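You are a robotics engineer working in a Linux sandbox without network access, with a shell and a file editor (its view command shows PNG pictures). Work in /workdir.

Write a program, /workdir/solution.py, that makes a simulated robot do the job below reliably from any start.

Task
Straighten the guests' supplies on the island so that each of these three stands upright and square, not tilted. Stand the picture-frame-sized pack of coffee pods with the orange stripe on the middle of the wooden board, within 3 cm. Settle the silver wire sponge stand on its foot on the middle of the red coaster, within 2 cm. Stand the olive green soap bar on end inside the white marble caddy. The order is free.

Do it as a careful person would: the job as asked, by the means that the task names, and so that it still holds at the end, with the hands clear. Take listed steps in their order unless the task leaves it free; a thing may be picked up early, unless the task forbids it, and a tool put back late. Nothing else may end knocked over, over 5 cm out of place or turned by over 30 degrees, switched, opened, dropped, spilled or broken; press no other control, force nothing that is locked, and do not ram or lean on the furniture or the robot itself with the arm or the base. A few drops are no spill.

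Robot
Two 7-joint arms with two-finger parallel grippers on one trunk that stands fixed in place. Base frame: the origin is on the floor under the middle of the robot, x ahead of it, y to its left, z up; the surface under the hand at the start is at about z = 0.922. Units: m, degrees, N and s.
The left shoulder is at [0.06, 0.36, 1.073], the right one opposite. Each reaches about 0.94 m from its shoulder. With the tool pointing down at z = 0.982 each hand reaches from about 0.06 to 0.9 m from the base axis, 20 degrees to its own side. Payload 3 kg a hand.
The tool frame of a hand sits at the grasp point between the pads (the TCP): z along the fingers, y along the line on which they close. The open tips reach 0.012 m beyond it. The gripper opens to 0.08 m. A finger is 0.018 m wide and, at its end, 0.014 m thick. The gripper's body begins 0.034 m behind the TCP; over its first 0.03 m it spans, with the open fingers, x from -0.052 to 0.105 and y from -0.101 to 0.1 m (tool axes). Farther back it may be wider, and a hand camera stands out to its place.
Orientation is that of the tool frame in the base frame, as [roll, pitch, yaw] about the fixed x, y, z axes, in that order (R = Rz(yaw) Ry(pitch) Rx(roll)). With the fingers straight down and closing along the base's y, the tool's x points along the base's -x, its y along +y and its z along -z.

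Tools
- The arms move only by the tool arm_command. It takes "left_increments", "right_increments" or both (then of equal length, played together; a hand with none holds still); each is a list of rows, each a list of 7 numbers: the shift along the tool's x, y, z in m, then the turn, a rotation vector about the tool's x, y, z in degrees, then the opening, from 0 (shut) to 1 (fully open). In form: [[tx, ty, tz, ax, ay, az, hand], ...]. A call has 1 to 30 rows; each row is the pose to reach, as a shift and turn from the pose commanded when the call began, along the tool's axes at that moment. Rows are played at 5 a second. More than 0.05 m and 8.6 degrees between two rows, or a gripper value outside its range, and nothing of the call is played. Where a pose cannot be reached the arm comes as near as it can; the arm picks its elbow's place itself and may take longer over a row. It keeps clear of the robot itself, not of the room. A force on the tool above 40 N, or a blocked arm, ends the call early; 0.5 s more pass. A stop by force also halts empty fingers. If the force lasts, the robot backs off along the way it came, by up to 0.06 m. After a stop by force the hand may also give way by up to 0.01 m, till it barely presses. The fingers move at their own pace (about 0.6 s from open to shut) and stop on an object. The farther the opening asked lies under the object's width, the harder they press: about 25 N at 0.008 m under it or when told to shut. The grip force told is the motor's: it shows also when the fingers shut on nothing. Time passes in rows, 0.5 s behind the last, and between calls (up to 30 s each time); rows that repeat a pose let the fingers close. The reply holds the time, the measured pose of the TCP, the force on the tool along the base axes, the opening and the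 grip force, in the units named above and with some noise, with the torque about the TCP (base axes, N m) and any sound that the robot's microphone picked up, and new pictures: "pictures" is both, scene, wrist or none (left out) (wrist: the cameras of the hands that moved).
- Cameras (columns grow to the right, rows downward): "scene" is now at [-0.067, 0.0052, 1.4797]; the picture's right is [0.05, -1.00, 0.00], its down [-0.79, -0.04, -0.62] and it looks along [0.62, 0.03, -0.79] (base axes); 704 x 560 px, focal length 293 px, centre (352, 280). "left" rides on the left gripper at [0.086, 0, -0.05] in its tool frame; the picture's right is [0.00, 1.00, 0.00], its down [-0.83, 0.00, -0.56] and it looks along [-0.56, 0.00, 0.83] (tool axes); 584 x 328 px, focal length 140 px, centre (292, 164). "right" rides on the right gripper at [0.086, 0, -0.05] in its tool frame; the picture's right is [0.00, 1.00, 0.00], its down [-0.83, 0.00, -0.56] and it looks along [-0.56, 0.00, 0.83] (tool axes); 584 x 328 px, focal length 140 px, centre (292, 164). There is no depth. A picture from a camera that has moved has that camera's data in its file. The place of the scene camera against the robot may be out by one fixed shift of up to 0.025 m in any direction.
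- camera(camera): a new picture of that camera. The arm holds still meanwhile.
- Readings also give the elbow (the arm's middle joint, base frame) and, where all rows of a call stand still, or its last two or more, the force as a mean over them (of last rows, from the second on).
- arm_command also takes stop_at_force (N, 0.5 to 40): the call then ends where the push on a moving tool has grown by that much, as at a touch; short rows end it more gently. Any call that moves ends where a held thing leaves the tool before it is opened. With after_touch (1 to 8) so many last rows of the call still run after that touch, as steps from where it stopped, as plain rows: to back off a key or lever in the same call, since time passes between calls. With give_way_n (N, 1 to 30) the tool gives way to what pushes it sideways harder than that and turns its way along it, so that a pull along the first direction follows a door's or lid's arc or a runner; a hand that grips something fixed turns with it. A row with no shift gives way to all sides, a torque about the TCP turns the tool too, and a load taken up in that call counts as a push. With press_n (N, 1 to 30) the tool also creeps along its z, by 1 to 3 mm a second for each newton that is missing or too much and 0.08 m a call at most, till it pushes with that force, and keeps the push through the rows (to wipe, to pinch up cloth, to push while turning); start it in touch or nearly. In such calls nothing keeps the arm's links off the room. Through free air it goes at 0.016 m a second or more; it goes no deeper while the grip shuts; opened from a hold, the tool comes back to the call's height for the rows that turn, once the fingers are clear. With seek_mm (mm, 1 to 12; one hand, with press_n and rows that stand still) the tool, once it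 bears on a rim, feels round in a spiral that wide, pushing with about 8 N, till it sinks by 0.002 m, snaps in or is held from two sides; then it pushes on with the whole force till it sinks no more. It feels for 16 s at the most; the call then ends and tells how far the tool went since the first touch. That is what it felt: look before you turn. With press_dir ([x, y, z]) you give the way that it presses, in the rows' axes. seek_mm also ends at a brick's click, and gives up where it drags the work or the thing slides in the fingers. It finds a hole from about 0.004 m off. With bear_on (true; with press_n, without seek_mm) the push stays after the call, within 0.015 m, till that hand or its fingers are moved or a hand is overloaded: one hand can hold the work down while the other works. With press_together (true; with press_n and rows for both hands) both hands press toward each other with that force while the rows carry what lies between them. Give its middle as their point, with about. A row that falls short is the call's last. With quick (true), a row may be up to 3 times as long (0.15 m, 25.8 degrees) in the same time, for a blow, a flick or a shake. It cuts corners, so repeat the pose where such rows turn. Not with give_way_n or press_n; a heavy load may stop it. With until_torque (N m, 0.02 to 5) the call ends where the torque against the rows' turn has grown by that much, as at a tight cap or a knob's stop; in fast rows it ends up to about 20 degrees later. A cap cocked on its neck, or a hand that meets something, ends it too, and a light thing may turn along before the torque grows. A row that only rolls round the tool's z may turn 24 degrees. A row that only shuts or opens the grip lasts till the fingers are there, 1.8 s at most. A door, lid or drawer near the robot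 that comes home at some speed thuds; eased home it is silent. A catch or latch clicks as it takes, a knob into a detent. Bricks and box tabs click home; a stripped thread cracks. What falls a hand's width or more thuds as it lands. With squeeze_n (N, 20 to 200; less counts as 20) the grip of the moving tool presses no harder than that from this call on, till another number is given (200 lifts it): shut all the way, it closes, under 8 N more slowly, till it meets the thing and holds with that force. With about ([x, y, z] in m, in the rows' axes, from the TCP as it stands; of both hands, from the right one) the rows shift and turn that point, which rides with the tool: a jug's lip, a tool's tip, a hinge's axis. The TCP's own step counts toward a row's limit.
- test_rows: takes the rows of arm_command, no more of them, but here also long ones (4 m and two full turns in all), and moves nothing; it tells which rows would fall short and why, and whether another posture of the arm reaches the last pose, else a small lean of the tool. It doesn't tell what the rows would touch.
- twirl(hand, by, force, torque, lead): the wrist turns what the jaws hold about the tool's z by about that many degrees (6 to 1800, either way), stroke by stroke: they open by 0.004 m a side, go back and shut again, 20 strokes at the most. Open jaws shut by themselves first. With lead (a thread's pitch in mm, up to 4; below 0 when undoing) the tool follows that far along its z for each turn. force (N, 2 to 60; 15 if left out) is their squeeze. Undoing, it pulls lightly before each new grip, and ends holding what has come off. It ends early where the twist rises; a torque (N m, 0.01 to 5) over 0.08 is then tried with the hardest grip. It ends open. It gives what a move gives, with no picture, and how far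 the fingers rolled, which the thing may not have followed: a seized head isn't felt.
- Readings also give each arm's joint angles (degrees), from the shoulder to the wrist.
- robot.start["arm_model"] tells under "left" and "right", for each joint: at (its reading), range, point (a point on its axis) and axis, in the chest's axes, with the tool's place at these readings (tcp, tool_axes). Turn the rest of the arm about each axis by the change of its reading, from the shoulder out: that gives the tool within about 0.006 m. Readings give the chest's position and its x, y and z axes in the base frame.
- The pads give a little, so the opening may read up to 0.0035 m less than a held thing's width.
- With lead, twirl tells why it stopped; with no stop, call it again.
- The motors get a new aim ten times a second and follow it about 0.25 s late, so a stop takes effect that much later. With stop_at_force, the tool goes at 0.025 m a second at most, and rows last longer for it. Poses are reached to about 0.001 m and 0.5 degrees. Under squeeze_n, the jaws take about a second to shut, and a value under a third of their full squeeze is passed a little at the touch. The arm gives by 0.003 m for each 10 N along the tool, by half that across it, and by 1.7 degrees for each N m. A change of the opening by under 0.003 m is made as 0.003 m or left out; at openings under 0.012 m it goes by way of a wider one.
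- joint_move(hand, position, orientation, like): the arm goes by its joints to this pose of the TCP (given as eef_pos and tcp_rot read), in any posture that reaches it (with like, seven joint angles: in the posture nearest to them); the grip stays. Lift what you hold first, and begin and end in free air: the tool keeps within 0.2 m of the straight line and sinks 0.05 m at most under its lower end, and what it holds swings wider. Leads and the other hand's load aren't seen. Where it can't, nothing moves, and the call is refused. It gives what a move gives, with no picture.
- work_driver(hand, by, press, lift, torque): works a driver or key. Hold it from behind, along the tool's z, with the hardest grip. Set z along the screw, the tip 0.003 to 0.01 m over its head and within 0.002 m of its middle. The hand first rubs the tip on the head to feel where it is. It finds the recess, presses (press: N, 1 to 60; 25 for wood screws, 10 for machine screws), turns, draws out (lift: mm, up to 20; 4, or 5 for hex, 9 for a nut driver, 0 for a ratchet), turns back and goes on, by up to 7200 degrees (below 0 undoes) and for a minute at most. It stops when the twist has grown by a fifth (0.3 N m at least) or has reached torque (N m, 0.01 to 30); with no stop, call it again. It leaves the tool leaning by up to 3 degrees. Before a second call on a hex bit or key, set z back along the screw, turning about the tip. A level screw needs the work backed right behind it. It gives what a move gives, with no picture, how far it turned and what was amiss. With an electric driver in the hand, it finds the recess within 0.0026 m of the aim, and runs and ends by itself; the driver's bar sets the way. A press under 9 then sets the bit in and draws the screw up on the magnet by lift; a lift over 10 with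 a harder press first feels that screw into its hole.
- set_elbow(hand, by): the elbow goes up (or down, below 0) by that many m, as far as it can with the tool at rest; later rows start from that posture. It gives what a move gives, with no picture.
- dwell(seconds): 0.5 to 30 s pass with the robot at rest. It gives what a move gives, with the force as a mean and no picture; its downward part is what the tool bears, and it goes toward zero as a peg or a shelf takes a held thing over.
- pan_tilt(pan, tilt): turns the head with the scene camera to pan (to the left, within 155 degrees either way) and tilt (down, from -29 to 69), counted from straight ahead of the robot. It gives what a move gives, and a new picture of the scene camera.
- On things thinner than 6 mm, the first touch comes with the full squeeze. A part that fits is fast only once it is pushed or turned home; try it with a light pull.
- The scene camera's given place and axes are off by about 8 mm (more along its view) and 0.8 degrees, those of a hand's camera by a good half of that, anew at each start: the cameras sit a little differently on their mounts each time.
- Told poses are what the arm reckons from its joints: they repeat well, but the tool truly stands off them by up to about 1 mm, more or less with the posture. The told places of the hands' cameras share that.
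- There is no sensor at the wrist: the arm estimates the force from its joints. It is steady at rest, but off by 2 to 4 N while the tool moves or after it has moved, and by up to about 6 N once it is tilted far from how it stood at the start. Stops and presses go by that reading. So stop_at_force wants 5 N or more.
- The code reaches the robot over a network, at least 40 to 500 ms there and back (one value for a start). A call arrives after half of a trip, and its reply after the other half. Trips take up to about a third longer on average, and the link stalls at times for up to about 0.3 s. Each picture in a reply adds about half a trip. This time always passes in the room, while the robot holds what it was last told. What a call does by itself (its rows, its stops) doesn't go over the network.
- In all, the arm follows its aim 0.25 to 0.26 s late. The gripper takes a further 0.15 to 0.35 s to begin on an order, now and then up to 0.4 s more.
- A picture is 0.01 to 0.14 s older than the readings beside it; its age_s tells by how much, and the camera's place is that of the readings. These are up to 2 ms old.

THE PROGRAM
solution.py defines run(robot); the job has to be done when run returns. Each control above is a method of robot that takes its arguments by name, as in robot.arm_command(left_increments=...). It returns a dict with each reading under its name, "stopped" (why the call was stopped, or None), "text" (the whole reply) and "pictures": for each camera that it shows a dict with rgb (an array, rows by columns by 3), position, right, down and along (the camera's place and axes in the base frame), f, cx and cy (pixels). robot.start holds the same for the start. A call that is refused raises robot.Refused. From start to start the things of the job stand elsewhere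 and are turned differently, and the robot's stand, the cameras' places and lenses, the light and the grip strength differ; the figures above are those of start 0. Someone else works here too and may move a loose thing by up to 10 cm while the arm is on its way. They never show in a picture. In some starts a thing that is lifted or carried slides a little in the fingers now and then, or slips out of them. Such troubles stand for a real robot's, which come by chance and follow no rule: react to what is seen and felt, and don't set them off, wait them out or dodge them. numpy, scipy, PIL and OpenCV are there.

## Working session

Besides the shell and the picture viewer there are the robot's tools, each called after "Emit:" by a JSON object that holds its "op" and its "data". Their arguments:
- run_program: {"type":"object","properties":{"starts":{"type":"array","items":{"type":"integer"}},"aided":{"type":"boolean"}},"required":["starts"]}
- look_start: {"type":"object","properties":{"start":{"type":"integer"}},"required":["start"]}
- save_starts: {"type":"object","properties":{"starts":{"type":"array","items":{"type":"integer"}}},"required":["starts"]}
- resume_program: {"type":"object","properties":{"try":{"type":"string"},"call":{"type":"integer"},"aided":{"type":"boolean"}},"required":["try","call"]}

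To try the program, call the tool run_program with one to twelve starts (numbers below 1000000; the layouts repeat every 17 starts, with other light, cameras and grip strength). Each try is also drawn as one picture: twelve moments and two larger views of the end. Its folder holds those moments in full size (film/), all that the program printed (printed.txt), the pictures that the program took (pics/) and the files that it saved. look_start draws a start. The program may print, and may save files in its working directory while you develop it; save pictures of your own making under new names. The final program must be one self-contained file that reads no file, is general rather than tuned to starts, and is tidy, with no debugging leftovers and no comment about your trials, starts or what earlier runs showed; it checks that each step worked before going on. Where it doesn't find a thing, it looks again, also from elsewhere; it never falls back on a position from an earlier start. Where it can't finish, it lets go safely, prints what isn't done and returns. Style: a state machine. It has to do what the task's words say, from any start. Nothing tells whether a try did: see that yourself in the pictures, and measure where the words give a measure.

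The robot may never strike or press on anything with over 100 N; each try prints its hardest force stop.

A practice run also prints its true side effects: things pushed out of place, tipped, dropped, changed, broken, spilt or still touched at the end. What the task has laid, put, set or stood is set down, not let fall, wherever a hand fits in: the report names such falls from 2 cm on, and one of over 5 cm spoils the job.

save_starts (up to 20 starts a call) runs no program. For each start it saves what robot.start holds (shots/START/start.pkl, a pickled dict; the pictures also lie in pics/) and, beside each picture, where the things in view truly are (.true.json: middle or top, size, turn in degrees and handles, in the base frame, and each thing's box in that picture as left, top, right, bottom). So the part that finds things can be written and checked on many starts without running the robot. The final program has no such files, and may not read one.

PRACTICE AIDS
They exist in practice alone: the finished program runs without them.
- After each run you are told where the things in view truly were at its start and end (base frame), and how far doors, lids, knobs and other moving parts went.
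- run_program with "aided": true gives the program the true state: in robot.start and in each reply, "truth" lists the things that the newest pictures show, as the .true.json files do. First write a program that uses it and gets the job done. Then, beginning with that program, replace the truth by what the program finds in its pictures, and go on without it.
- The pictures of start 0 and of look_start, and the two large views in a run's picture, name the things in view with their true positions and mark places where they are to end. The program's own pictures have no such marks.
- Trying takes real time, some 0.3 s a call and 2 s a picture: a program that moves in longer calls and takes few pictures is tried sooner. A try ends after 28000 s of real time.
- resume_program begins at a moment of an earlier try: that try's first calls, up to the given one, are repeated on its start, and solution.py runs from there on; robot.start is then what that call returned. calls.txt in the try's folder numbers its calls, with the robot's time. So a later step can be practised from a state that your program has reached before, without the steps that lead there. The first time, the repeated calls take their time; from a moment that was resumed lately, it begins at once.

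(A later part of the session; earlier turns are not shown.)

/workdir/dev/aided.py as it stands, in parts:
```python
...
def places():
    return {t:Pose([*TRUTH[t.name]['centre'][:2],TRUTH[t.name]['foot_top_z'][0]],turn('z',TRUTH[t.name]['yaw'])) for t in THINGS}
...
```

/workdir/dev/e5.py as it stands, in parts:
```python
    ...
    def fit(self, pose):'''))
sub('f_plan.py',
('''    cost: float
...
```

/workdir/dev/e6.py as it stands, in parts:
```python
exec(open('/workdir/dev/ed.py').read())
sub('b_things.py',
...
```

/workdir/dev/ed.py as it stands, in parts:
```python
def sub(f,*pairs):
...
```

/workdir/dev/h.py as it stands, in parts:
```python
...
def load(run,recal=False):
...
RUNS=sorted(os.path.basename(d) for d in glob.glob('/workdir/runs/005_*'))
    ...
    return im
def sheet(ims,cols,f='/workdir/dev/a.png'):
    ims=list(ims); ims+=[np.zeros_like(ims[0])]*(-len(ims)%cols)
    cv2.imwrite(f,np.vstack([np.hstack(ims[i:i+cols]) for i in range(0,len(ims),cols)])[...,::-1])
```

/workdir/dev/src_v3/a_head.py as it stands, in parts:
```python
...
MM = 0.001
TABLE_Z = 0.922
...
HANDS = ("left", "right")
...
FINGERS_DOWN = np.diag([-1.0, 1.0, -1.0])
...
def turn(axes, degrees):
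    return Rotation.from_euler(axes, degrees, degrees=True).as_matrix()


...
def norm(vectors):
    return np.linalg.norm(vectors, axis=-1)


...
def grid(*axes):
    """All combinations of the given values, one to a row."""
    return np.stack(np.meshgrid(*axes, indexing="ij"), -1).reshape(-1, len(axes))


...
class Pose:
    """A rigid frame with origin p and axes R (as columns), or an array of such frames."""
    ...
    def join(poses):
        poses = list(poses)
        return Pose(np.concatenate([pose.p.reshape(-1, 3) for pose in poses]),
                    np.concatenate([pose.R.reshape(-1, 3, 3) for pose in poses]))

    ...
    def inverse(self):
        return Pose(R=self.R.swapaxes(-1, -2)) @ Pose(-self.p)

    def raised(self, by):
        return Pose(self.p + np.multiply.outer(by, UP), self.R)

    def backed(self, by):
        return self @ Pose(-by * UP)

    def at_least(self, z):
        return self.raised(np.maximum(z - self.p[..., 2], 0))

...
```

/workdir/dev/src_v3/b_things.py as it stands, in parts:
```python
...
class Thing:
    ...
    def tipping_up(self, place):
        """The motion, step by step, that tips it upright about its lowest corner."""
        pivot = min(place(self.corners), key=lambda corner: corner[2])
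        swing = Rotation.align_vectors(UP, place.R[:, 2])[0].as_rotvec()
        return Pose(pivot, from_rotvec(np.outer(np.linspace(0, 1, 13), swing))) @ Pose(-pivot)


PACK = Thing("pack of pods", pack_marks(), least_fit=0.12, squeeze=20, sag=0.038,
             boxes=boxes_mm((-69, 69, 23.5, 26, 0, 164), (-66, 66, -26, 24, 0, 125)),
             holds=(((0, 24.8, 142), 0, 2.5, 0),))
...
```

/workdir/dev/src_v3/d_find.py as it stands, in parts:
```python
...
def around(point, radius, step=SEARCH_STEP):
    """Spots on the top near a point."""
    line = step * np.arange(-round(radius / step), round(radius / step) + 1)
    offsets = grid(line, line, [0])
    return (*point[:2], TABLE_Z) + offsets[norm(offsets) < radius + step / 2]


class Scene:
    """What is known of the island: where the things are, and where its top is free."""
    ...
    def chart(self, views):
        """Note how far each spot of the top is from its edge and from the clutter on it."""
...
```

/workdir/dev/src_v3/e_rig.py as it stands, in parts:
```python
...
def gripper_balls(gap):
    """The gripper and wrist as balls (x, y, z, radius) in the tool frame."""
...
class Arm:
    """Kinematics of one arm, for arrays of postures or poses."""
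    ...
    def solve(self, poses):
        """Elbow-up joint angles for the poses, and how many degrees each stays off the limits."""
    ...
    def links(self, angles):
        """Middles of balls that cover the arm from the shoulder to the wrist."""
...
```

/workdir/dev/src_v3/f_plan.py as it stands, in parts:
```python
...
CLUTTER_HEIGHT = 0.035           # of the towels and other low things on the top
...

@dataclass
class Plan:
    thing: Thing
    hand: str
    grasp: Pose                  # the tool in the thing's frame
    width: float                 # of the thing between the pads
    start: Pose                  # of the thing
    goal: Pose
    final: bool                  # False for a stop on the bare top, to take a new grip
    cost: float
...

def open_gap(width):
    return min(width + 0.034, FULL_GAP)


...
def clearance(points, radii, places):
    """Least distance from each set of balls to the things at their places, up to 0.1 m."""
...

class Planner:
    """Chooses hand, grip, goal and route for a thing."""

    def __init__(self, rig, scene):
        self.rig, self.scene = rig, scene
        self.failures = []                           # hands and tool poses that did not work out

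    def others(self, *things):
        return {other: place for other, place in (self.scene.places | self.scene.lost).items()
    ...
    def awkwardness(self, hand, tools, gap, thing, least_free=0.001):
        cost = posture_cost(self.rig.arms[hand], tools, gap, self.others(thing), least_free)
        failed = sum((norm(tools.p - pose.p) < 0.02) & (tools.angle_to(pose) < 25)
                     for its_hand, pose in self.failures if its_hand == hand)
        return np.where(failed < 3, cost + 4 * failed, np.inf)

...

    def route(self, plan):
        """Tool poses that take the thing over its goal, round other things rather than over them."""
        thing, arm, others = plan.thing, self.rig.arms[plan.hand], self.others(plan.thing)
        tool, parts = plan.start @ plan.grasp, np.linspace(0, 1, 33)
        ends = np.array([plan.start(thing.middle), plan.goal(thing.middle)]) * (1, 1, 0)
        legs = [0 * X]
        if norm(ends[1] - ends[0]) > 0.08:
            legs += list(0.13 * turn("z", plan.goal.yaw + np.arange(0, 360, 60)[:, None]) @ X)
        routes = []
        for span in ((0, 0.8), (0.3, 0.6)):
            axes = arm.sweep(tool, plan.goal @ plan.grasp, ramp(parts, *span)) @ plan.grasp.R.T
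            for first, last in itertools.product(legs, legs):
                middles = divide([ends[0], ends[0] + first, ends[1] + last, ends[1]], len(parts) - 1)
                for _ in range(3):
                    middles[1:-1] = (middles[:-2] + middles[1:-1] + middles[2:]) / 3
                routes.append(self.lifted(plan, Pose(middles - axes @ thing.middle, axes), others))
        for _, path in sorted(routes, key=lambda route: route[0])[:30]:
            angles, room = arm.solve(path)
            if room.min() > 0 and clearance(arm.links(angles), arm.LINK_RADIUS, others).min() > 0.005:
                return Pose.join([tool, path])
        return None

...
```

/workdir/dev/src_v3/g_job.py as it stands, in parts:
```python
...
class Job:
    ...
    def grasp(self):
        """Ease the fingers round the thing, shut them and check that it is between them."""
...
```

```bash
cd /workdir && cp dev/final_v3.py solution.py && python - <<'E'
import cv2,glob,numpy as np
F=sorted(glob.glob('/workdir/runs/031_start3067/film/*.png')); ims=[]
for f in F[3:11]:
    im=cv2.imread(f); h,w=im.shape[:2]; im=cv2.resize(im[int(.15*h):int(.7*h),int(.3*w):int(.85*w)],(330,270)); cv2.putText(im,f.split('/')[-1],(3,14),0,.5,(0,255,255),1); ims.append(im)
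c=cv2.imread('/workdir/runs/031_start3067/close.png'); H,W=c.shape[0]//2,c.shape[1]//2
ims+=[cv2.resize(c[i*H:(i+1)*H,j*W:(j+1)*W],(330,270)) for i in (0,1) for j in (0,1)]
cv2.imwrite('/workdir/dev/a.png',np.vstack([np.hstack(ims[i:i+4]) for i in range(0,12,4)]))
E
sed -n 28,42p runs/031_start3067/calls.txt | tr '\n' ';'
```

```text
28 70.0 s arm_command;29 74.0 s arm_command;30 78.0 s arm_command;31 79.9 s arm_command;32 80.0 s camera;33 83.9 s arm_command;34 84.0 s camera;35 87.8 s arm_command;36 88.0 s camera;37 92.2 s arm_command;38 92.3 s camera;39 93.8 s arm_command;40 95.9 s arm_command;41 97.3 s arm_command;42 98.7 s arm_command;
```

View /workdir/dev/a.png

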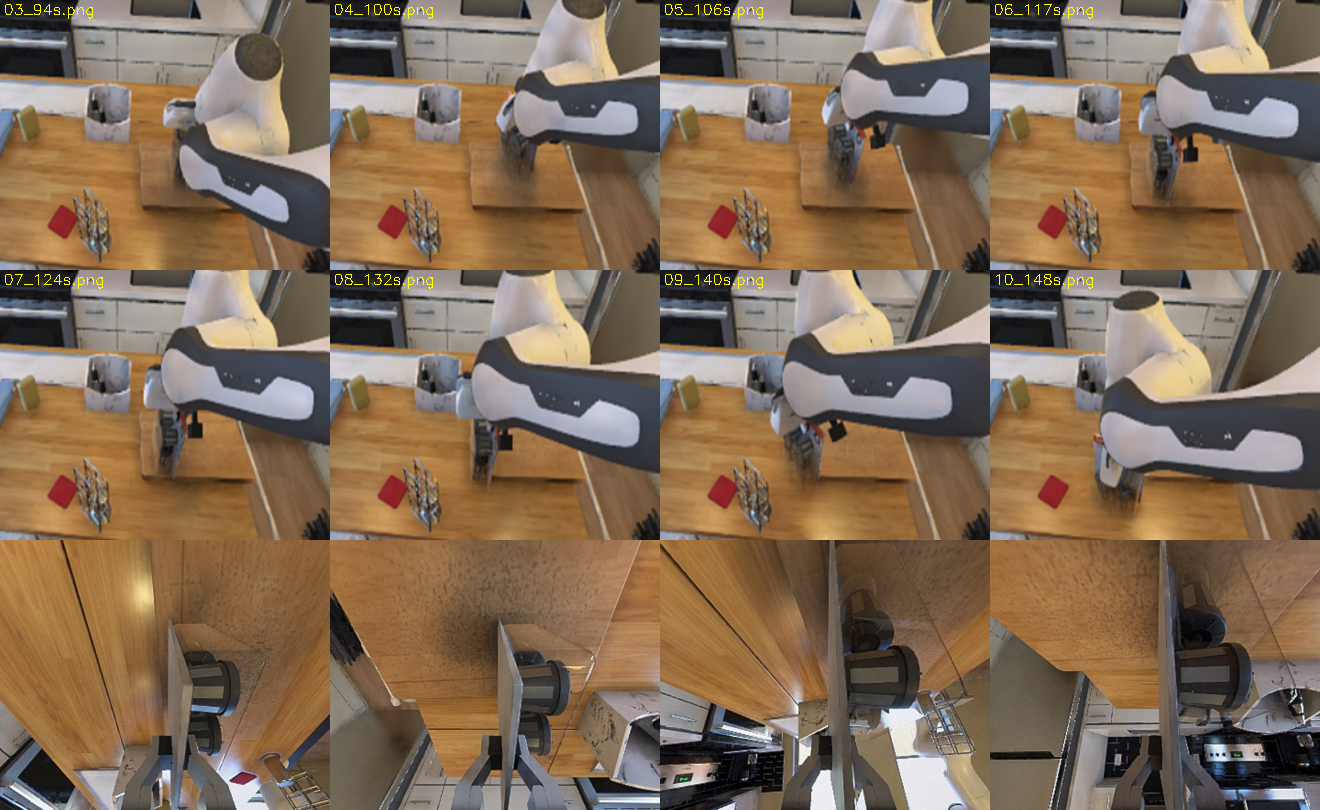

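```bash
cd /workdir && python - <<'E'
exec(open('/workdir/dev/ed.py').read())
sub('f_plan.py',
("def open_gap(width):",'''@dataclass
class Clasp:
    """A way to stand up the pack when it lies flat, too wide for the jaws: pressed between both hands."""

    track: Pose                  # of the pack, from lying to standing
    grips: dict                  # each hand's tool in the pack's frame


def open_gap(width):'''),
("class Planner:",'''def side_grips(side):
    """Tool poses with the shut fingers just beside the pack, and the whole gripper on that side of its middle."""
    angles = grid(range(-75, 76, 15), side * np.array([20, 30, 40]), range(0, 360, 90))
    poses, balls = Pose((side * 0.088, 0, 0.08), turn("XYZ", angles) @ FINGERS_DOWN).backed(0.008), gripper_balls(0)
    middles = poses(balls[:, :3])
    own_side = (side * middles[..., 0] - balls[:, 3]).min(-1) > 0.025
    return poses[own_side & (clearance(middles, balls[:, 3], {PACK: Pose()}) > 0.008)]


class Planner:'''),
("    def route(self, plan):",'''    def clasp(self):
        """The least awkward way for both hands to stand up the pack on level ground nearby; or None."""
        place, middle, others = self.scene.places[PACK], self.scene.middle(PACK), self.others(PACK)
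        axes, clasps = (PACK.tipping_up(place) @ place).R, {}
        choices = {hand: side_grips(side * np.sign(place.R[1, 0])) for hand, side in zip(HANDS, (1, -1))}
        for spot in around(middle, 0.12, 0.04):
            outline = Pose(spot, axes[-1])(PACK.corners + 0.012 * np.sign(PACK.corners))
            ground = self.scene.ground(PACK, outline)
            aloft = Pose(np.linspace(middle, spot, len(axes)) - axes @ PACK.middle, axes)
            aloft = aloft.raised(TABLE_Z + CLUTTER_HEIGHT - aloft(PACK.corners)[..., 2].min(-1))
            free = min(clearance(aloft(PACK.skin), 0, others).min(), self.scene.room(outline).min())
            if np.ptp(ground) > 0 or free < 0.005:
                continue
            track = Pose.join([place, aloft, Pose(spot, axes[-1]).at_least(ground[0] - MM)])
            costs = {hand: sum(self.awkwardness(hand, pose @ grips, 0, PACK) for pose in track[::7])
                     for hand, grips in choices.items()}
            cost = sum(map(min, costs.values())) + 20 * norm(spot - middle)
            if np.isfinite(cost):
                clasps[cost] = Clasp(track, {hand: choices[hand][costs[hand].argmin()] for hand in HANDS})
        return clasps[min(clasps)] if clasps else None

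    def route(self, plan):'''))
E
cat dev/t31.py | head -30; cat > dev/t37.py <<'E'
exec(open('/workdir/dev/h.py').read())
rng=np.random.default_rng(1); n=ok=0
print(len(side_grips(1)))
for run in RUNS[int(sys.argv[1])::2]:
    D=pickle.load(open(f'/workdir/runs/{run}/log.pkl','rb')); V,rig=load(run); vs=[v for v in V if v.tag=='survey']
    sc=Scene(); sc.places=dict(vs[-1].truth); sc.lost={}; sc.chart(vs); pl=Planner(rig,sc); P0=sc.places[PACK]
    plan=pl.plan(PACK); R=pl.route(plan)@plan.grasp.inverse(); out=[]
    for share in (.2,.55,1):
        for s in (1,-1):
            P=R[int(share*(len(R)-1))]; P=Pose((*P.p[:2],TABLE_Z),P.R)
            e=np.array([0,s*.026,0]); L=P@Pose(e,turn('x',-s*90))@Pose(-e)
            L=L.raised(sc.ground(PACK,L(np.array([[0,0,.065]])))[0]-TABLE_Z)
            if clearance(L(PACK.skin),0,pl.others(PACK))<-.001 or sc.room(L(np.array([[0,0,.065]])))[0]<=0: out.append('.'); continue
            sc.places[PACK]=L; t=time.time(); c=pl.clasp(); n+=1
            if c is None: out.append('NO(%d %.2f %.2f y%.0f)'%(s,*L(PACK.middle)[:2],P.yaw)); continue
            ok+=1; Ls=[]; rooms=[]
            for h in HANDS:
                a,room=rig.arms[h].solve(c.track@c.grips[h]); Ls.append(rig.arms[h].links(a)); rooms.append(room.min())
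            d=norm(Ls[0][:,:,None]-Ls[1][:,None]).min()-2*Arm.LINK_RADIUS
            out.append('%s d%.0f r%.0f'%('BF'[s<0],d*1e3,min(rooms)))
    print(run[9:],out,'%.1fs'%(time.time()-t))
print(ok,n)
E
(python dev/t37.py 0 > dev/o0.txt 2>&1 & python dev/t37.py 1 > dev/o1.txt 2>&1; wait); cat dev/o0.txt dev/o1.txt | tr -d "'" | cut -c1-190
```

```text
import sys
src=open('/workdir/dev/t30.py').read().split("if __name__")[0]
if sys.argv[1]=='old':
    exec(open('/workdir/dev/h.py').read().replace('/workdir/src/','/workdir/dev/src_v2/')); exec(open('/workdir/dev/src_v2/g_job.py').read()); exec(src.split('\n',1)[1])
else: exec(src); exec(open('/workdir/src/g_job.py').read())
T={'so':SOAP,'sp':STAND,'pa':PACK}[sys.argv[2]]; N=int(sys.argv[3])
runs={}
for f in sorted(glob.glob('/workdir/runs/0[01]*/log.pkl')):
    d=f.split('/')[-2]
    if int(d[:3])>=7 and d[:3]!='015': runs[int(d.split('start')[1])%17]=d
tot=Counter()
ONLY=eval(sys.argv[4]) if len(sys.argv)>4 else None
for lay,run in sorted(runs.items()):
    if ONLY and lay not in ONLY: continue
    rig,sc,A,B=setup(run); rng=np.random.default_rng(lay)
    def job(places,placed):
        j=Job.__new__(Job); j.rig,j.scene=rig,sc; sc.places=dict(places); j.planner=Planner(rig,sc); j.placed=set(placed); j.approaches,j.searches=Counter(),Counter(); j.reviewed=True; return j
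    j=job(A,())
    while j.choose() is State.APPROACH and not (j.plan.thing is T and j.plan.final):
        sc.places[j.plan.thing]=j.plan.goal
        if j.plan.final: j.placed.add(j.plan.thing)
    base,placed=dict(sc.places),set(j.placed); ends=np.array([j.plan.start.p,sc.places[TASKS[T][0]].p]); out=[]
    for n in range(N):
        while True:
            rests=[r for r in T.rests() if abs(r[2,2])<.7 and (T is not PACK or abs(r[2,0])>.9)]
            R=turn('z',rng.uniform(0,360))@rests[rng.integers(len(rests))]
            m=ends[0]+rng.uniform()*(ends[1]-ends[0])+rng.normal(0,.05,3); P=Pose(m-R@T.middle,R); P=P.raised(TABLE_Z-P(T.corners)[:,2].min())
            if clearance(P(T.skin),0,{k:v for k,v in base.items() if k is not T})>.001 and sc.room(P(T.corners)).min()>0: break
        if isinstance(ONLY,dict) and ONLY[lay]!=n: continue
        j=job({**base,T:P},placed); s=''
81
Traceback (most recent call last):
  File "/workdir/dev/t37.py", line 5, in <module>
    D=pickle.load(open(f/workdir/runs/{run}/log.pkl,rb)); V,rig=load(run); vs=[v for v in V if v.tag==survey]
                  ~~~~^^^^^^^^^^^^^^^^^^^^^^^^^^^^^^^^^^^^^
FileNotFoundError: [Errno 2] No such file or directory: /workdir/runs/005_start17/log.pkl
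81
Traceback (most recent call last):
  File "/workdir/dev/t37.py", line 5, in <module>
    D=pickle.load(open(f/workdir/runs/{run}/log.pkl,rb)); V,rig=load(run); vs=[v for v in V if v.tag==survey]
                  ~~~~^^^^^^^^^^^^^^^^^^^^^^^^^^^^^^^^^^^^^
FileNotFoundError: [Errno 2] No such file or directory: /workdir/runs/005_start18/log.pkl
```

```bash
cd /workdir && ls dev src && wc -l src/* solution.py && diff <(cat dev/final_v3.py) solution.py && echo same; diff -r dev/src_v3 src
```

```text
dev:
a.png
aided.py
b.png
base.py
build.sh
c1.png
c2.png
c3.png
cal0.py
cal1.py
calls.py
col.pkl
crop.py
drops.py
e1.py
e2.py
e3.py
e4.py
e5.py
e6.py
ed.py
final_v1.py
final_v2.py
final_v3.py
h.py
hooked.py
l.sh
ls.py
m0.png
m002.pkl
m1.png
m2.png
m4.png
m5.png
mkhook.py
mont.py
o0.txt
o1.txt
only.py
pat.py
pinch.py
probe.py
rect.py
rect2.py
rect3.py
show.py
src_v1
src_v2
src_v3
src_v3a
t1.py
t10.py
t11.py
t12.py
t13.py
t14.py
t15.py
t16.py
t17.py
t18.py
t19.py
t2.py
t20.py
t21.py
t22.py
t23.py
t24.py
t25.py
t26.py
t27.py
t28.py
t3.py
t30.py
t31.py
t32.py
t33.py
t34.py
t35.py
t36.py
t37.py
t4.py
t5.py
t6.py
t6_0.pkl
t6_1.pkl
t7.py
t7_a.pkl
t7_b.pkl
t7s.py
t8.py
t9.py
topple.py
trace.py
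trouble.py

src:
a_head.py
b_things.py
c_view.py
d_find.py
e_rig.py
f_plan.py
g_job.py
   145 src/a_head.py
   202 src/b_things.py
   200 src/c_view.py
   231 src/d_find.py
   199 src/e_rig.py
   256 src/f_plan.py
   368 src/g_job.py
  1563 solution.py
  3164 total
same
diff -r dev/src_v3/f_plan.py src/f_plan.py
27a28,35
> @dataclass
> class Clasp:
>     """A way to stand up the pack when it lies flat, too wide for the jaws: pressed between both hands."""
> 
>     track: Pose                  # of the pack, from lying to standing
>     grips: dict                  # each hand's tool in the pack's frame
> 
> 
78a87,95
> def side_grips(side):
>     """Tool poses with the shut fingers just beside the pack, and the whole gripper on that side of its middle."""
>     angles = grid(range(-75, 76, 15), side * np.array([20, 30, 40]), range(0, 360, 90))
>     poses, balls = Pose((side * 0.088, 0, 0.08), turn("XYZ", angles) @ FINGERS_DOWN).backed(0.008), gripper_balls(0)
>     middles = poses(balls[:, :3])
>     own_side = (side * middles[..., 0] - balls[:, 3]).min(-1) > 0.025
>     return poses[own_side & (clearance(middles, balls[:, 3], {PACK: Pose()}) > 0.008)]
> 
> 
175a193,213
> 
>     def clasp(self):
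>         """The least awkward way for both hands to stand up the pack on level ground nearby; or None."""
>         place, middle, others = self.scene.places[PACK], self.scene.middle(PACK), self.others(PACK)
>         axes, clasps = (PACK.tipping_up(place) @ place).R, {}
>         choices = {hand: side_grips(side * np.sign(place.R[1, 0])) for hand, side in zip(HANDS, (1, -1))}
>         for spot in around(middle, 0.12, 0.04):
>             outline = Pose(spot, axes[-1])(PACK.corners + 0.012 * np.sign(PACK.corners))
>             ground = self.scene.ground(PACK, outline)
>             aloft = Pose(np.linspace(middle, spot, len(axes)) - axes @ PACK.middle, axes)
>             aloft = aloft.raised(TABLE_Z + CLUTTER_HEIGHT - aloft(PACK.corners)[..., 2].min(-1))
>             free = min(clearance(aloft(PACK.skin), 0, others).min(), self.scene.room(outline).min())
>             if np.ptp(ground) > 0 or free < 0.005:
>                 continue
>             track = Pose.join([place, aloft, Pose(spot, axes[-1]).at_least(ground[0] - MM)])
>             costs = {hand: sum(self.awkwardness(hand, pose @ grips, 0, PACK) for pose in track[::7])
>                      for hand, grips in choices.items()}
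>             cost = sum(map(min, costs.values())) + 20 * norm(spot - middle)
>             if np.isfinite(cost):
>                 clasps[cost] = Clasp(track, {hand: choices[hand][costs[hand].argmin()] for hand in HANDS})
>         return clasps[min(clasps)] if clasps else None
```

```bash
cd /workdir && cat src/g_job.py
```

```text
# ------------------------------------------------------------------------------ the job

TOUR = (((0.30, 0.27, 1.20, -10, 15), (0.30, -0.15, 1.24, 10, 15)),       # viewpoints, left and right
        ((0.56, 0.26, 1.26, -150, 0), (0.56, -0.16, 1.21, 150, 0)),
        ((0.42, 0.40, 1.27, -80, -5), (0.42, -0.32, 1.27, 80, -5)))
PRIORITY = {PACK: 3, SOAP: 11, STAND: 0}
PRIORITY_OF_FALLEN = 50
MOST_APPROACHES = 14
MOST_SEARCHES = 3
MOST_AIMS = 8
MOST_SNAGS = 3
MOST_STEPS = 400
MOST_TILT = 4
MOST_OFFSET = {PACK: 0.02, SOAP: 0.02, STAND: 0.007}


class State(Enum):
    SURVEY = auto()
    SEEK = auto()
    CHOOSE = auto()
    APPROACH = auto()
    GRASP = auto()
    CARRY = auto()
    AIM = auto()
    SET_DOWN = auto()
    TIP_UP = auto()
    RELEASE = auto()
    ABANDON = auto()
    RECOVER = auto()
    UNHOOK = auto()
    REVIEW = auto()
    FINISH = auto()
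    DONE = auto()


class Job:
    """The state machine.  Each state is the method of that name, which returns the next state."""

    def __init__(self, robot):
        self.robot, self.rig, self.scene = robot, Rig(robot), Scene()
        self.planner = Planner(self.rig, self.scene)
        self.plan = self.route = None
        self.carrying = self.reviewed = False
        self.dangle = Pose()                         # how the held thing hangs off its planned, upright pose
        self.placed = set()                          # things that the hand has set down, and not let fall
        self.approaches, self.searches = Counter(), Counter()
        self.aims = self.snags = 0                   # since the last grip

    def run(self):
        state, steps = State.SURVEY, 0
        while state is not State.DONE:
            steps += 1
            if steps == MOST_STEPS:
                state = State.FINISH
            try:
                state = getattr(self, state.name.lower())()
            except Exception as error:               # whatever it is, nothing may be left hanging in the hand
                print(f"Cannot go on from {state.name}: {error!r}")
                state = State.DONE if state is State.FINISH else State.FINISH

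    # -------------------------------------------------------------------------- states

    def survey(self):
        """Look from all round, true up the cameras and find the things."""
        self.rig.reading = self.robot.pan_tilt(pan=4, tilt=48)
        views = self.rig.look() + self.tour()
        calibrate(views, self.rig.mounts)
        for thing in THINGS:
            self.scene.find(thing, views, WHOLE_TOP, fallen=False)
        self.scene.chart(views)
        return State.CHOOSE

    def seek(self):
        """Look for a lost thing: first closely where it was last seen, then all over from new places."""
        thing = self.to_seek()[0]
        before, earlier = self.scene.lost[thing], self.searches[thing]
        if before is not None and not earlier:
            point = before(thing.middle)
            views, spots, doubt = self.circle(point), around(point, 0.2), 0.6
        else:
            shift = (0.08 * (-1) ** earlier, 0, 0.03 * earlier)
            views, spots, doubt = self.tour(shift), self.scene.island(), 1.0
        self.scene.follow(views, THINGS)
        self.scene.find(thing, views, spots, thing in TASKS, doubt)
        self.searches[thing] = earlier + 1 if thing in self.scene.lost else 0
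        if before is not None and not self.scene.has_left(thing, before):
            self.scene.steady.add(thing)
        return State.CHOOSE

    def choose(self):
        """Take on a thing that has fallen, before others are put in its way, or else the easiest."""
        if self.to_seek():
            return State.SEEK
        plans = [self.planner.plan(thing) for thing in TASKS if self.is_due(thing)]
        self.plan = min(filter(None, plans), key=self.rank, default=None)
        if self.plan:
            return State.APPROACH
        return State.FINISH if self.reviewed else State.REVIEW

    def approach(self):
        """Bring the open hand to the thing, checking on the way that nothing has been moved."""
        plan, rig = self.plan, self.rig
        self.approaches[plan.thing] += 1
        self.reviewed = False
        self.scene.places[plan.thing] = plan.start
        if not self.make_way():
            return self.back_off(self.grip_pose())
        rig.unwind(plan.hand, beyond=45)
        rig.asked_gap[plan.hand] = plan.gap
        if not rig.travel(**{plan.hand: self.grip_pose().backed(STAND_OFF)}):
            return self.back_off(self.grip_pose())
        if self.sees_change():
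            return State.CHOOSE
        if not rig.move(plan.hand, self.grip_pose().backed(STAND_OFF), step=0.025):
            return self.back_off(self.grip_pose())
        return State.CHOOSE if self.sees_change() else State.GRASP

    def grasp(self):
        """Ease the fingers round the thing, shut them and check that it is between them."""
        plan, rig, grip = self.plan, self.rig, self.grip_pose()
        if not rig.move(plan.hand, grip.backed(STAND_OFF), grip, step=0.004, stop_at_force=7):
            if not rig.is_at(plan.hand, grip):
                return self.back_off(grip)
            rig.move(plan.hand, rig.pose(plan.hand).backed(0.002))
        tool = rig.pose(plan.hand)
        plan.grasp = Pose(self.scene.places[plan.thing].inverse()(tool.p), plan.grasp.R)
        plan.start = tool @ plan.grasp.inverse()
        self.route = self.planner.route(plan)
        if self.route is None:
            return self.back_off(grip)
        if self.sees_change():
            return State.RECOVER
        self.placed.discard(plan.thing)
        self.scene.steady.discard(plan.thing)
        rig.set_gap(plan.hand, 0, squeeze_n=plan.thing.squeeze)
        wedged = 0.012 * bool(plan.roll)             # rolled jaws shut fully only once the thing is off the top
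        if not self.holds() or not -0.006 < rig.gap(plan.hand) - plan.width < 0.006 + wedged:
            return self.back_off(grip)
        self.carrying, self.aims, self.snags = True, 0, 0
        return State.CARRY

    def carry(self):
        """Follow the route, but stop for another look before it climbs over anything tall."""
        plan, route = self.plan, self.route
        climb = np.flatnonzero(route.p[:, 2] > route.p[1, 2] + 0.04)
        if len(climb) and norm((route.p[climb[0]] - route.p[0])[:2]) > 0.1:
            route = route[:np.flatnonzero(route.p[:climb[0], 2] < route.p[1, 2] + 0.01)[-1] + 1]
        if not self.rig.play({plan.hand: route}, step=0.014, degrees=5) and not self.felt_slip():
            self.planner.failures.append((plan.hand, plan.goal @ plan.grasp))
        return State.AIM if self.holds() else State.RECOVER

    def aim(self):
        """See how the thing sits in the hand and where its goal is now."""
        plan, scene, rig = self.plan, self.scene, self.rig
        thing, support, tool = plan.thing, TASKS[plan.thing][0], rig.pose(plan.hand)
        self.aims += 1
        views, pinched = rig.look(), self.pinches()
        scene.places[thing], self.dangle = scene.places[thing] @ self.dangle, Pose()
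        seen = scene.follow_in_hand(views, thing, tool, askew=pinched or thing is STAND)
        if (pinched and not seen) or self.aims > MOST_AIMS:
            return State.ABANDON
        scene.follow(views, self.planner.others(thing), focus=support)
        place = scene.places[thing]
        if pinched and place.tilt < 35:              # it would swing back if it were turned upright in the air
            scene.places[thing] = thing.tipping_up(place)[-1] @ place
            self.dangle = scene.places[thing].inverse() @ place
        plan.grasp = scene.places[thing].inverse() @ tool
        nearly_there = plan.final and norm((plan.goal.p - place.p)[:2]) < 0.12
        firm = not pinched and box_distance(plan.grasp.p, thing.boxes) < 0.004
        self.plan = self.planner.plan(thing, held=plan, secure=firm or nearly_there) or plan
        if self.plan is plan:
            return State.ABANDON
        self.route = self.planner.route(self.plan)
        rig.set_gap(plan.hand, 0)
        if not self.holds():
            return State.RECOVER
        return State.SET_DOWN if norm((self.route.p[-1] - tool.p)[:2]) < 0.015 else State.CARRY

    def set_down(self):
        """Lower the thing until it is felt to stand."""
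        plan, rig = self.plan, self.rig
        above, goal = rig.pose(plan.hand), plan.goal @ plan.grasp
        if rig.move(plan.hand, goal.at_least(above.p[2]), goal.raised(0.008), step=0.004, stop_at_force=7):
            rig.move(plan.hand, goal.raised(-0.015), step=0.001, stop_at_force=5)
        touched = rig.reading["stopped"] and not self.felt_slip()
        if touched and rig.pose(plan.hand).p[2] < goal.p[2] + 0.012:
            return State.TIP_UP if self.dangle.tilt > 1 else State.RELEASE
        if self.holds():
            self.planner.failures.append((plan.hand, goal))
            rig.move(plan.hand, rig.pose(plan.hand).raised(0.005))
        return State.AIM if self.holds() else State.RECOVER

    def tip_up(self):
        """Tip a thing that hung askew onto its foot, now that the foot's edge is down."""
        plan, tool = self.plan, self.rig.pose(self.plan.hand)
        motion = plan.thing.tipping_up(tool @ plan.grasp.inverse() @ self.dangle)
        arrived = self.rig.play({plan.hand: motion @ tool}, step=0.003, degrees=2, stop_at_force=12)
        return State.RELEASE if arrived else State.RECOVER

    def release(self):
        """Let go, draw back and see that the thing stays as it was put."""
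        plan, pinched = self.plan, self.pinches()
        self.let_go()
        self.scene.places[plan.thing] = plan.goal
        self.scene.follow(self.rig.look(), THINGS, focus=plan.thing)
        self.searches.clear()
        self.placed.add(plan.thing)
        return State.RECOVER if pinched or plan.thing in self.scene.lost else State.CHOOSE

    def abandon(self):
        """There is no way on with this grip: put the thing down where it is."""
        if self.holds():
            self.lower()
        if self.holds():
            self.placed.add(self.plan.thing)
        return State.RECOVER

    def recover(self):
        """The thing is not where it should be: draw back, and feel whether it has caught on a finger."""
        plan, rig, scene = self.plan, self.rig, self.scene
        self.let_go()
        if plan.thing in scene.places:
            scene.lose(plan.thing)
        if rig.move(plan.hand, rig.pose(plan.hand).at_least(TRAVEL_Z - 0.04), step=0.025):
            rig.set_gap(plan.hand, 0)
            if rig.gap(plan.hand) > EMPTY_GAP:
                del scene.lost[plan.thing]
                self.carrying = self.holds()
                self.snags += 1
                return State.AIM if self.snags == 1 else State.UNHOOK
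        rig.asked_gap[plan.hand] = FULL_GAP
        return State.CHOOSE

    def unhook(self):
        """A finger has gone through the thing: lay it on the roomiest spot, with the fingers straight down."""
        if self.snags > MOST_SNAGS:
            return State.FINISH
        hand, rig, spots = self.plan.hand, self.rig, around(MIDDLE_OF_WORK, 0.25)
        x, y, _ = spots[self.planner.room_for(self.plan.thing, spots + 0.1 * UP).argmax()]
        high = rig.pose(hand).at_least(TRAVEL_Z + 0.11)
        rig.move(hand, high, tool_pose(x, y, high.p[2], (high @ Pose(R=FINGERS_DOWN)).yaw))
        self.lower()
        rig.set_gap(hand, open_gap(rig.gap(hand)))
        self.lower()
        return State.RECOVER

    def review(self):
        """With the hands clear, look at everything once more from all round."""
        views = self.tour()
        for thing in [thing for thing in THINGS if thing in self.scene.places]:
            spots = around(self.scene.middle(thing), 0.12)
            self.scene.lose(thing)
            self.scene.find(thing, views, spots, fallen=thing in TASKS, doubt=0.6)
        self.reviewed = True
        return State.CHOOSE

    def finish(self):
        """Put down whatever is still held, and say what is not done."""
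        if self.carrying and self.holds():
            self.lower()
            self.let_go()
        for thing, (support, _) in TASKS.items():
            if not self.is_done(thing):
                print(f"Not done: the {thing.name} does not stand at its place ({support.name}).")
        return State.DONE

    # -------------------------------------------------------------------------- steps and checks

    def to_seek(self):
        return [thing for thing in self.scene.lost if self.searches[thing] < MOST_SEARCHES]

    @staticmethod
    def rank(plan):
        return plan.cost - PRIORITY[plan.thing] - PRIORITY_OF_FALLEN * (plan.start.tilt > FALLEN_TILT)

    def is_due(self, thing):
        """Whether to move the thing now; one that has fallen is stood up even if its spot is not in sight."""
        places = self.scene.places
        return (thing in places and (TASKS[thing][0] in places or places[thing].tilt > MOST_TILT)
                and not self.is_done(thing) and self.approaches[thing] < MOST_APPROACHES)

    def is_done(self, thing):
        (support, spot), places = TASKS[thing], self.scene.places
        if thing not in self.placed or thing not in places or support not in places:
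            return False
        pose = places[support].inverse() @ places[thing]
        offset = pose(thing.base) - spot
        return pose.tilt < MOST_TILT and abs(offset[2]) < 0.006 and norm(offset[:2]) < MOST_OFFSET[thing]

    def grip_pose(self):
        return self.scene.places[self.plan.thing] @ self.plan.grasp @ Pose(R=turn("x", self.plan.roll))

    def felt_slip(self):
        return "left the tool" in (self.rig.reading["stopped"] or "")

    def pinches(self):
        """Whether the jaws have lost the planned hold and have the thing by a wire or a corner."""
        return abs(self.rig.gap(self.plan.hand) - self.plan.width) > 0.004

    def holds(self):
        """Whether anything is between the jaws; the thing's place goes along with the hand."""
        plan, rig = self.plan, self.rig
        if self.felt_slip():
            rig.set_gap(plan.hand, 0)
        self.scene.places[plan.thing] = rig.pose(plan.hand) @ plan.grasp.inverse()
        return rig.gap(plan.hand) > EMPTY_GAP

    def sees_change(self):
        """Look again; True if a thing is no longer about where the plan has it."""
        before = dict(self.scene.places)
        self.scene.follow(self.rig.look(), THINGS, focus=self.plan.thing)
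        return any(self.scene.has_left(thing, place) for thing, place in before.items())

    def back_off(self, tool):
        self.planner.failures.append((self.plan.hand, tool))
        return State.RECOVER

    def lower(self):
        """Bring the hand straight down till it, or what it holds, meets something."""
        tool = self.rig.pose(self.plan.hand)
        self.rig.move(self.plan.hand, tool.raised(TABLE_Z + 0.015 - tool.p[2]), step=0.002, stop_at_force=6)

    def let_go(self):
        """Open as far as there is room for, and draw the hand back along its fingers."""
        plan, rig, tool = self.plan, self.rig, self.rig.pose(self.plan.hand)
        if rig.asked_gap[plan.hand] == 0 and rig.gap(plan.hand) > EMPTY_GAP:
            width, pinched = rig.gap(plan.hand), self.pinches()
            balls = gripper_balls(open_gap(width))
            room = clearance(tool(balls[:, :3]), balls[:, 3], self.planner.others(plan.thing))
            rig.set_gap(plan.hand, release_gap(width))
            if room > 0.005 and not pinched:
                rig.set_gap(plan.hand, open_gap(width))
        rig.move(plan.hand, tool.backed(STAND_OFF))
        rig.asked_gap[plan.hand] = FULL_GAP
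        self.carrying, self.dangle = False, Pose()

    def make_way(self):
        """Send the idle hand aside, where its camera sees the work; True if it is out of the way."""
        idle, side = ("right", -1) if self.plan.hand == "left" else ("left", 1)
        ends = np.array([self.plan.start.p, self.plan.goal.p])
        y = side * np.clip((side * ends[:, 1]).max() + 0.36, 0.35, 0.7)
        self.rig.travel(**{idle: looking_at(ends.mean(0), 0.45, y)})
        return side * (y - self.rig.pose(idle).p[1]) < 0.1

    def tour(self, shift=(0, 0, 0)):
        """Views of the whole top."""
        return self.views_from([[Pose(shift) @ tool_pose(*place) for place in stop] for stop in TOUR])

    def circle(self, point):
        """Views from all round one point."""
        x, y = np.clip(point[:2], (0.33, -0.3), (0.55, 0.35))
        return self.views_from([(looking_at(point, x + ahead, y + 0.19), looking_at(point, x - ahead, y - 0.19))
                                for ahead in (0.13, 0, -0.13)])

    def views_from(self, stops):
        views = []
        for left, right in stops:
            if not self.rig.travel(left=left, right=right):
                self.rig.travel(left=left)
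                self.rig.travel(right=right)
            views += self.rig.look(HANDS)
        return views + self.rig.look(["scene"])


def run(robot):
    Job(robot).run()
```

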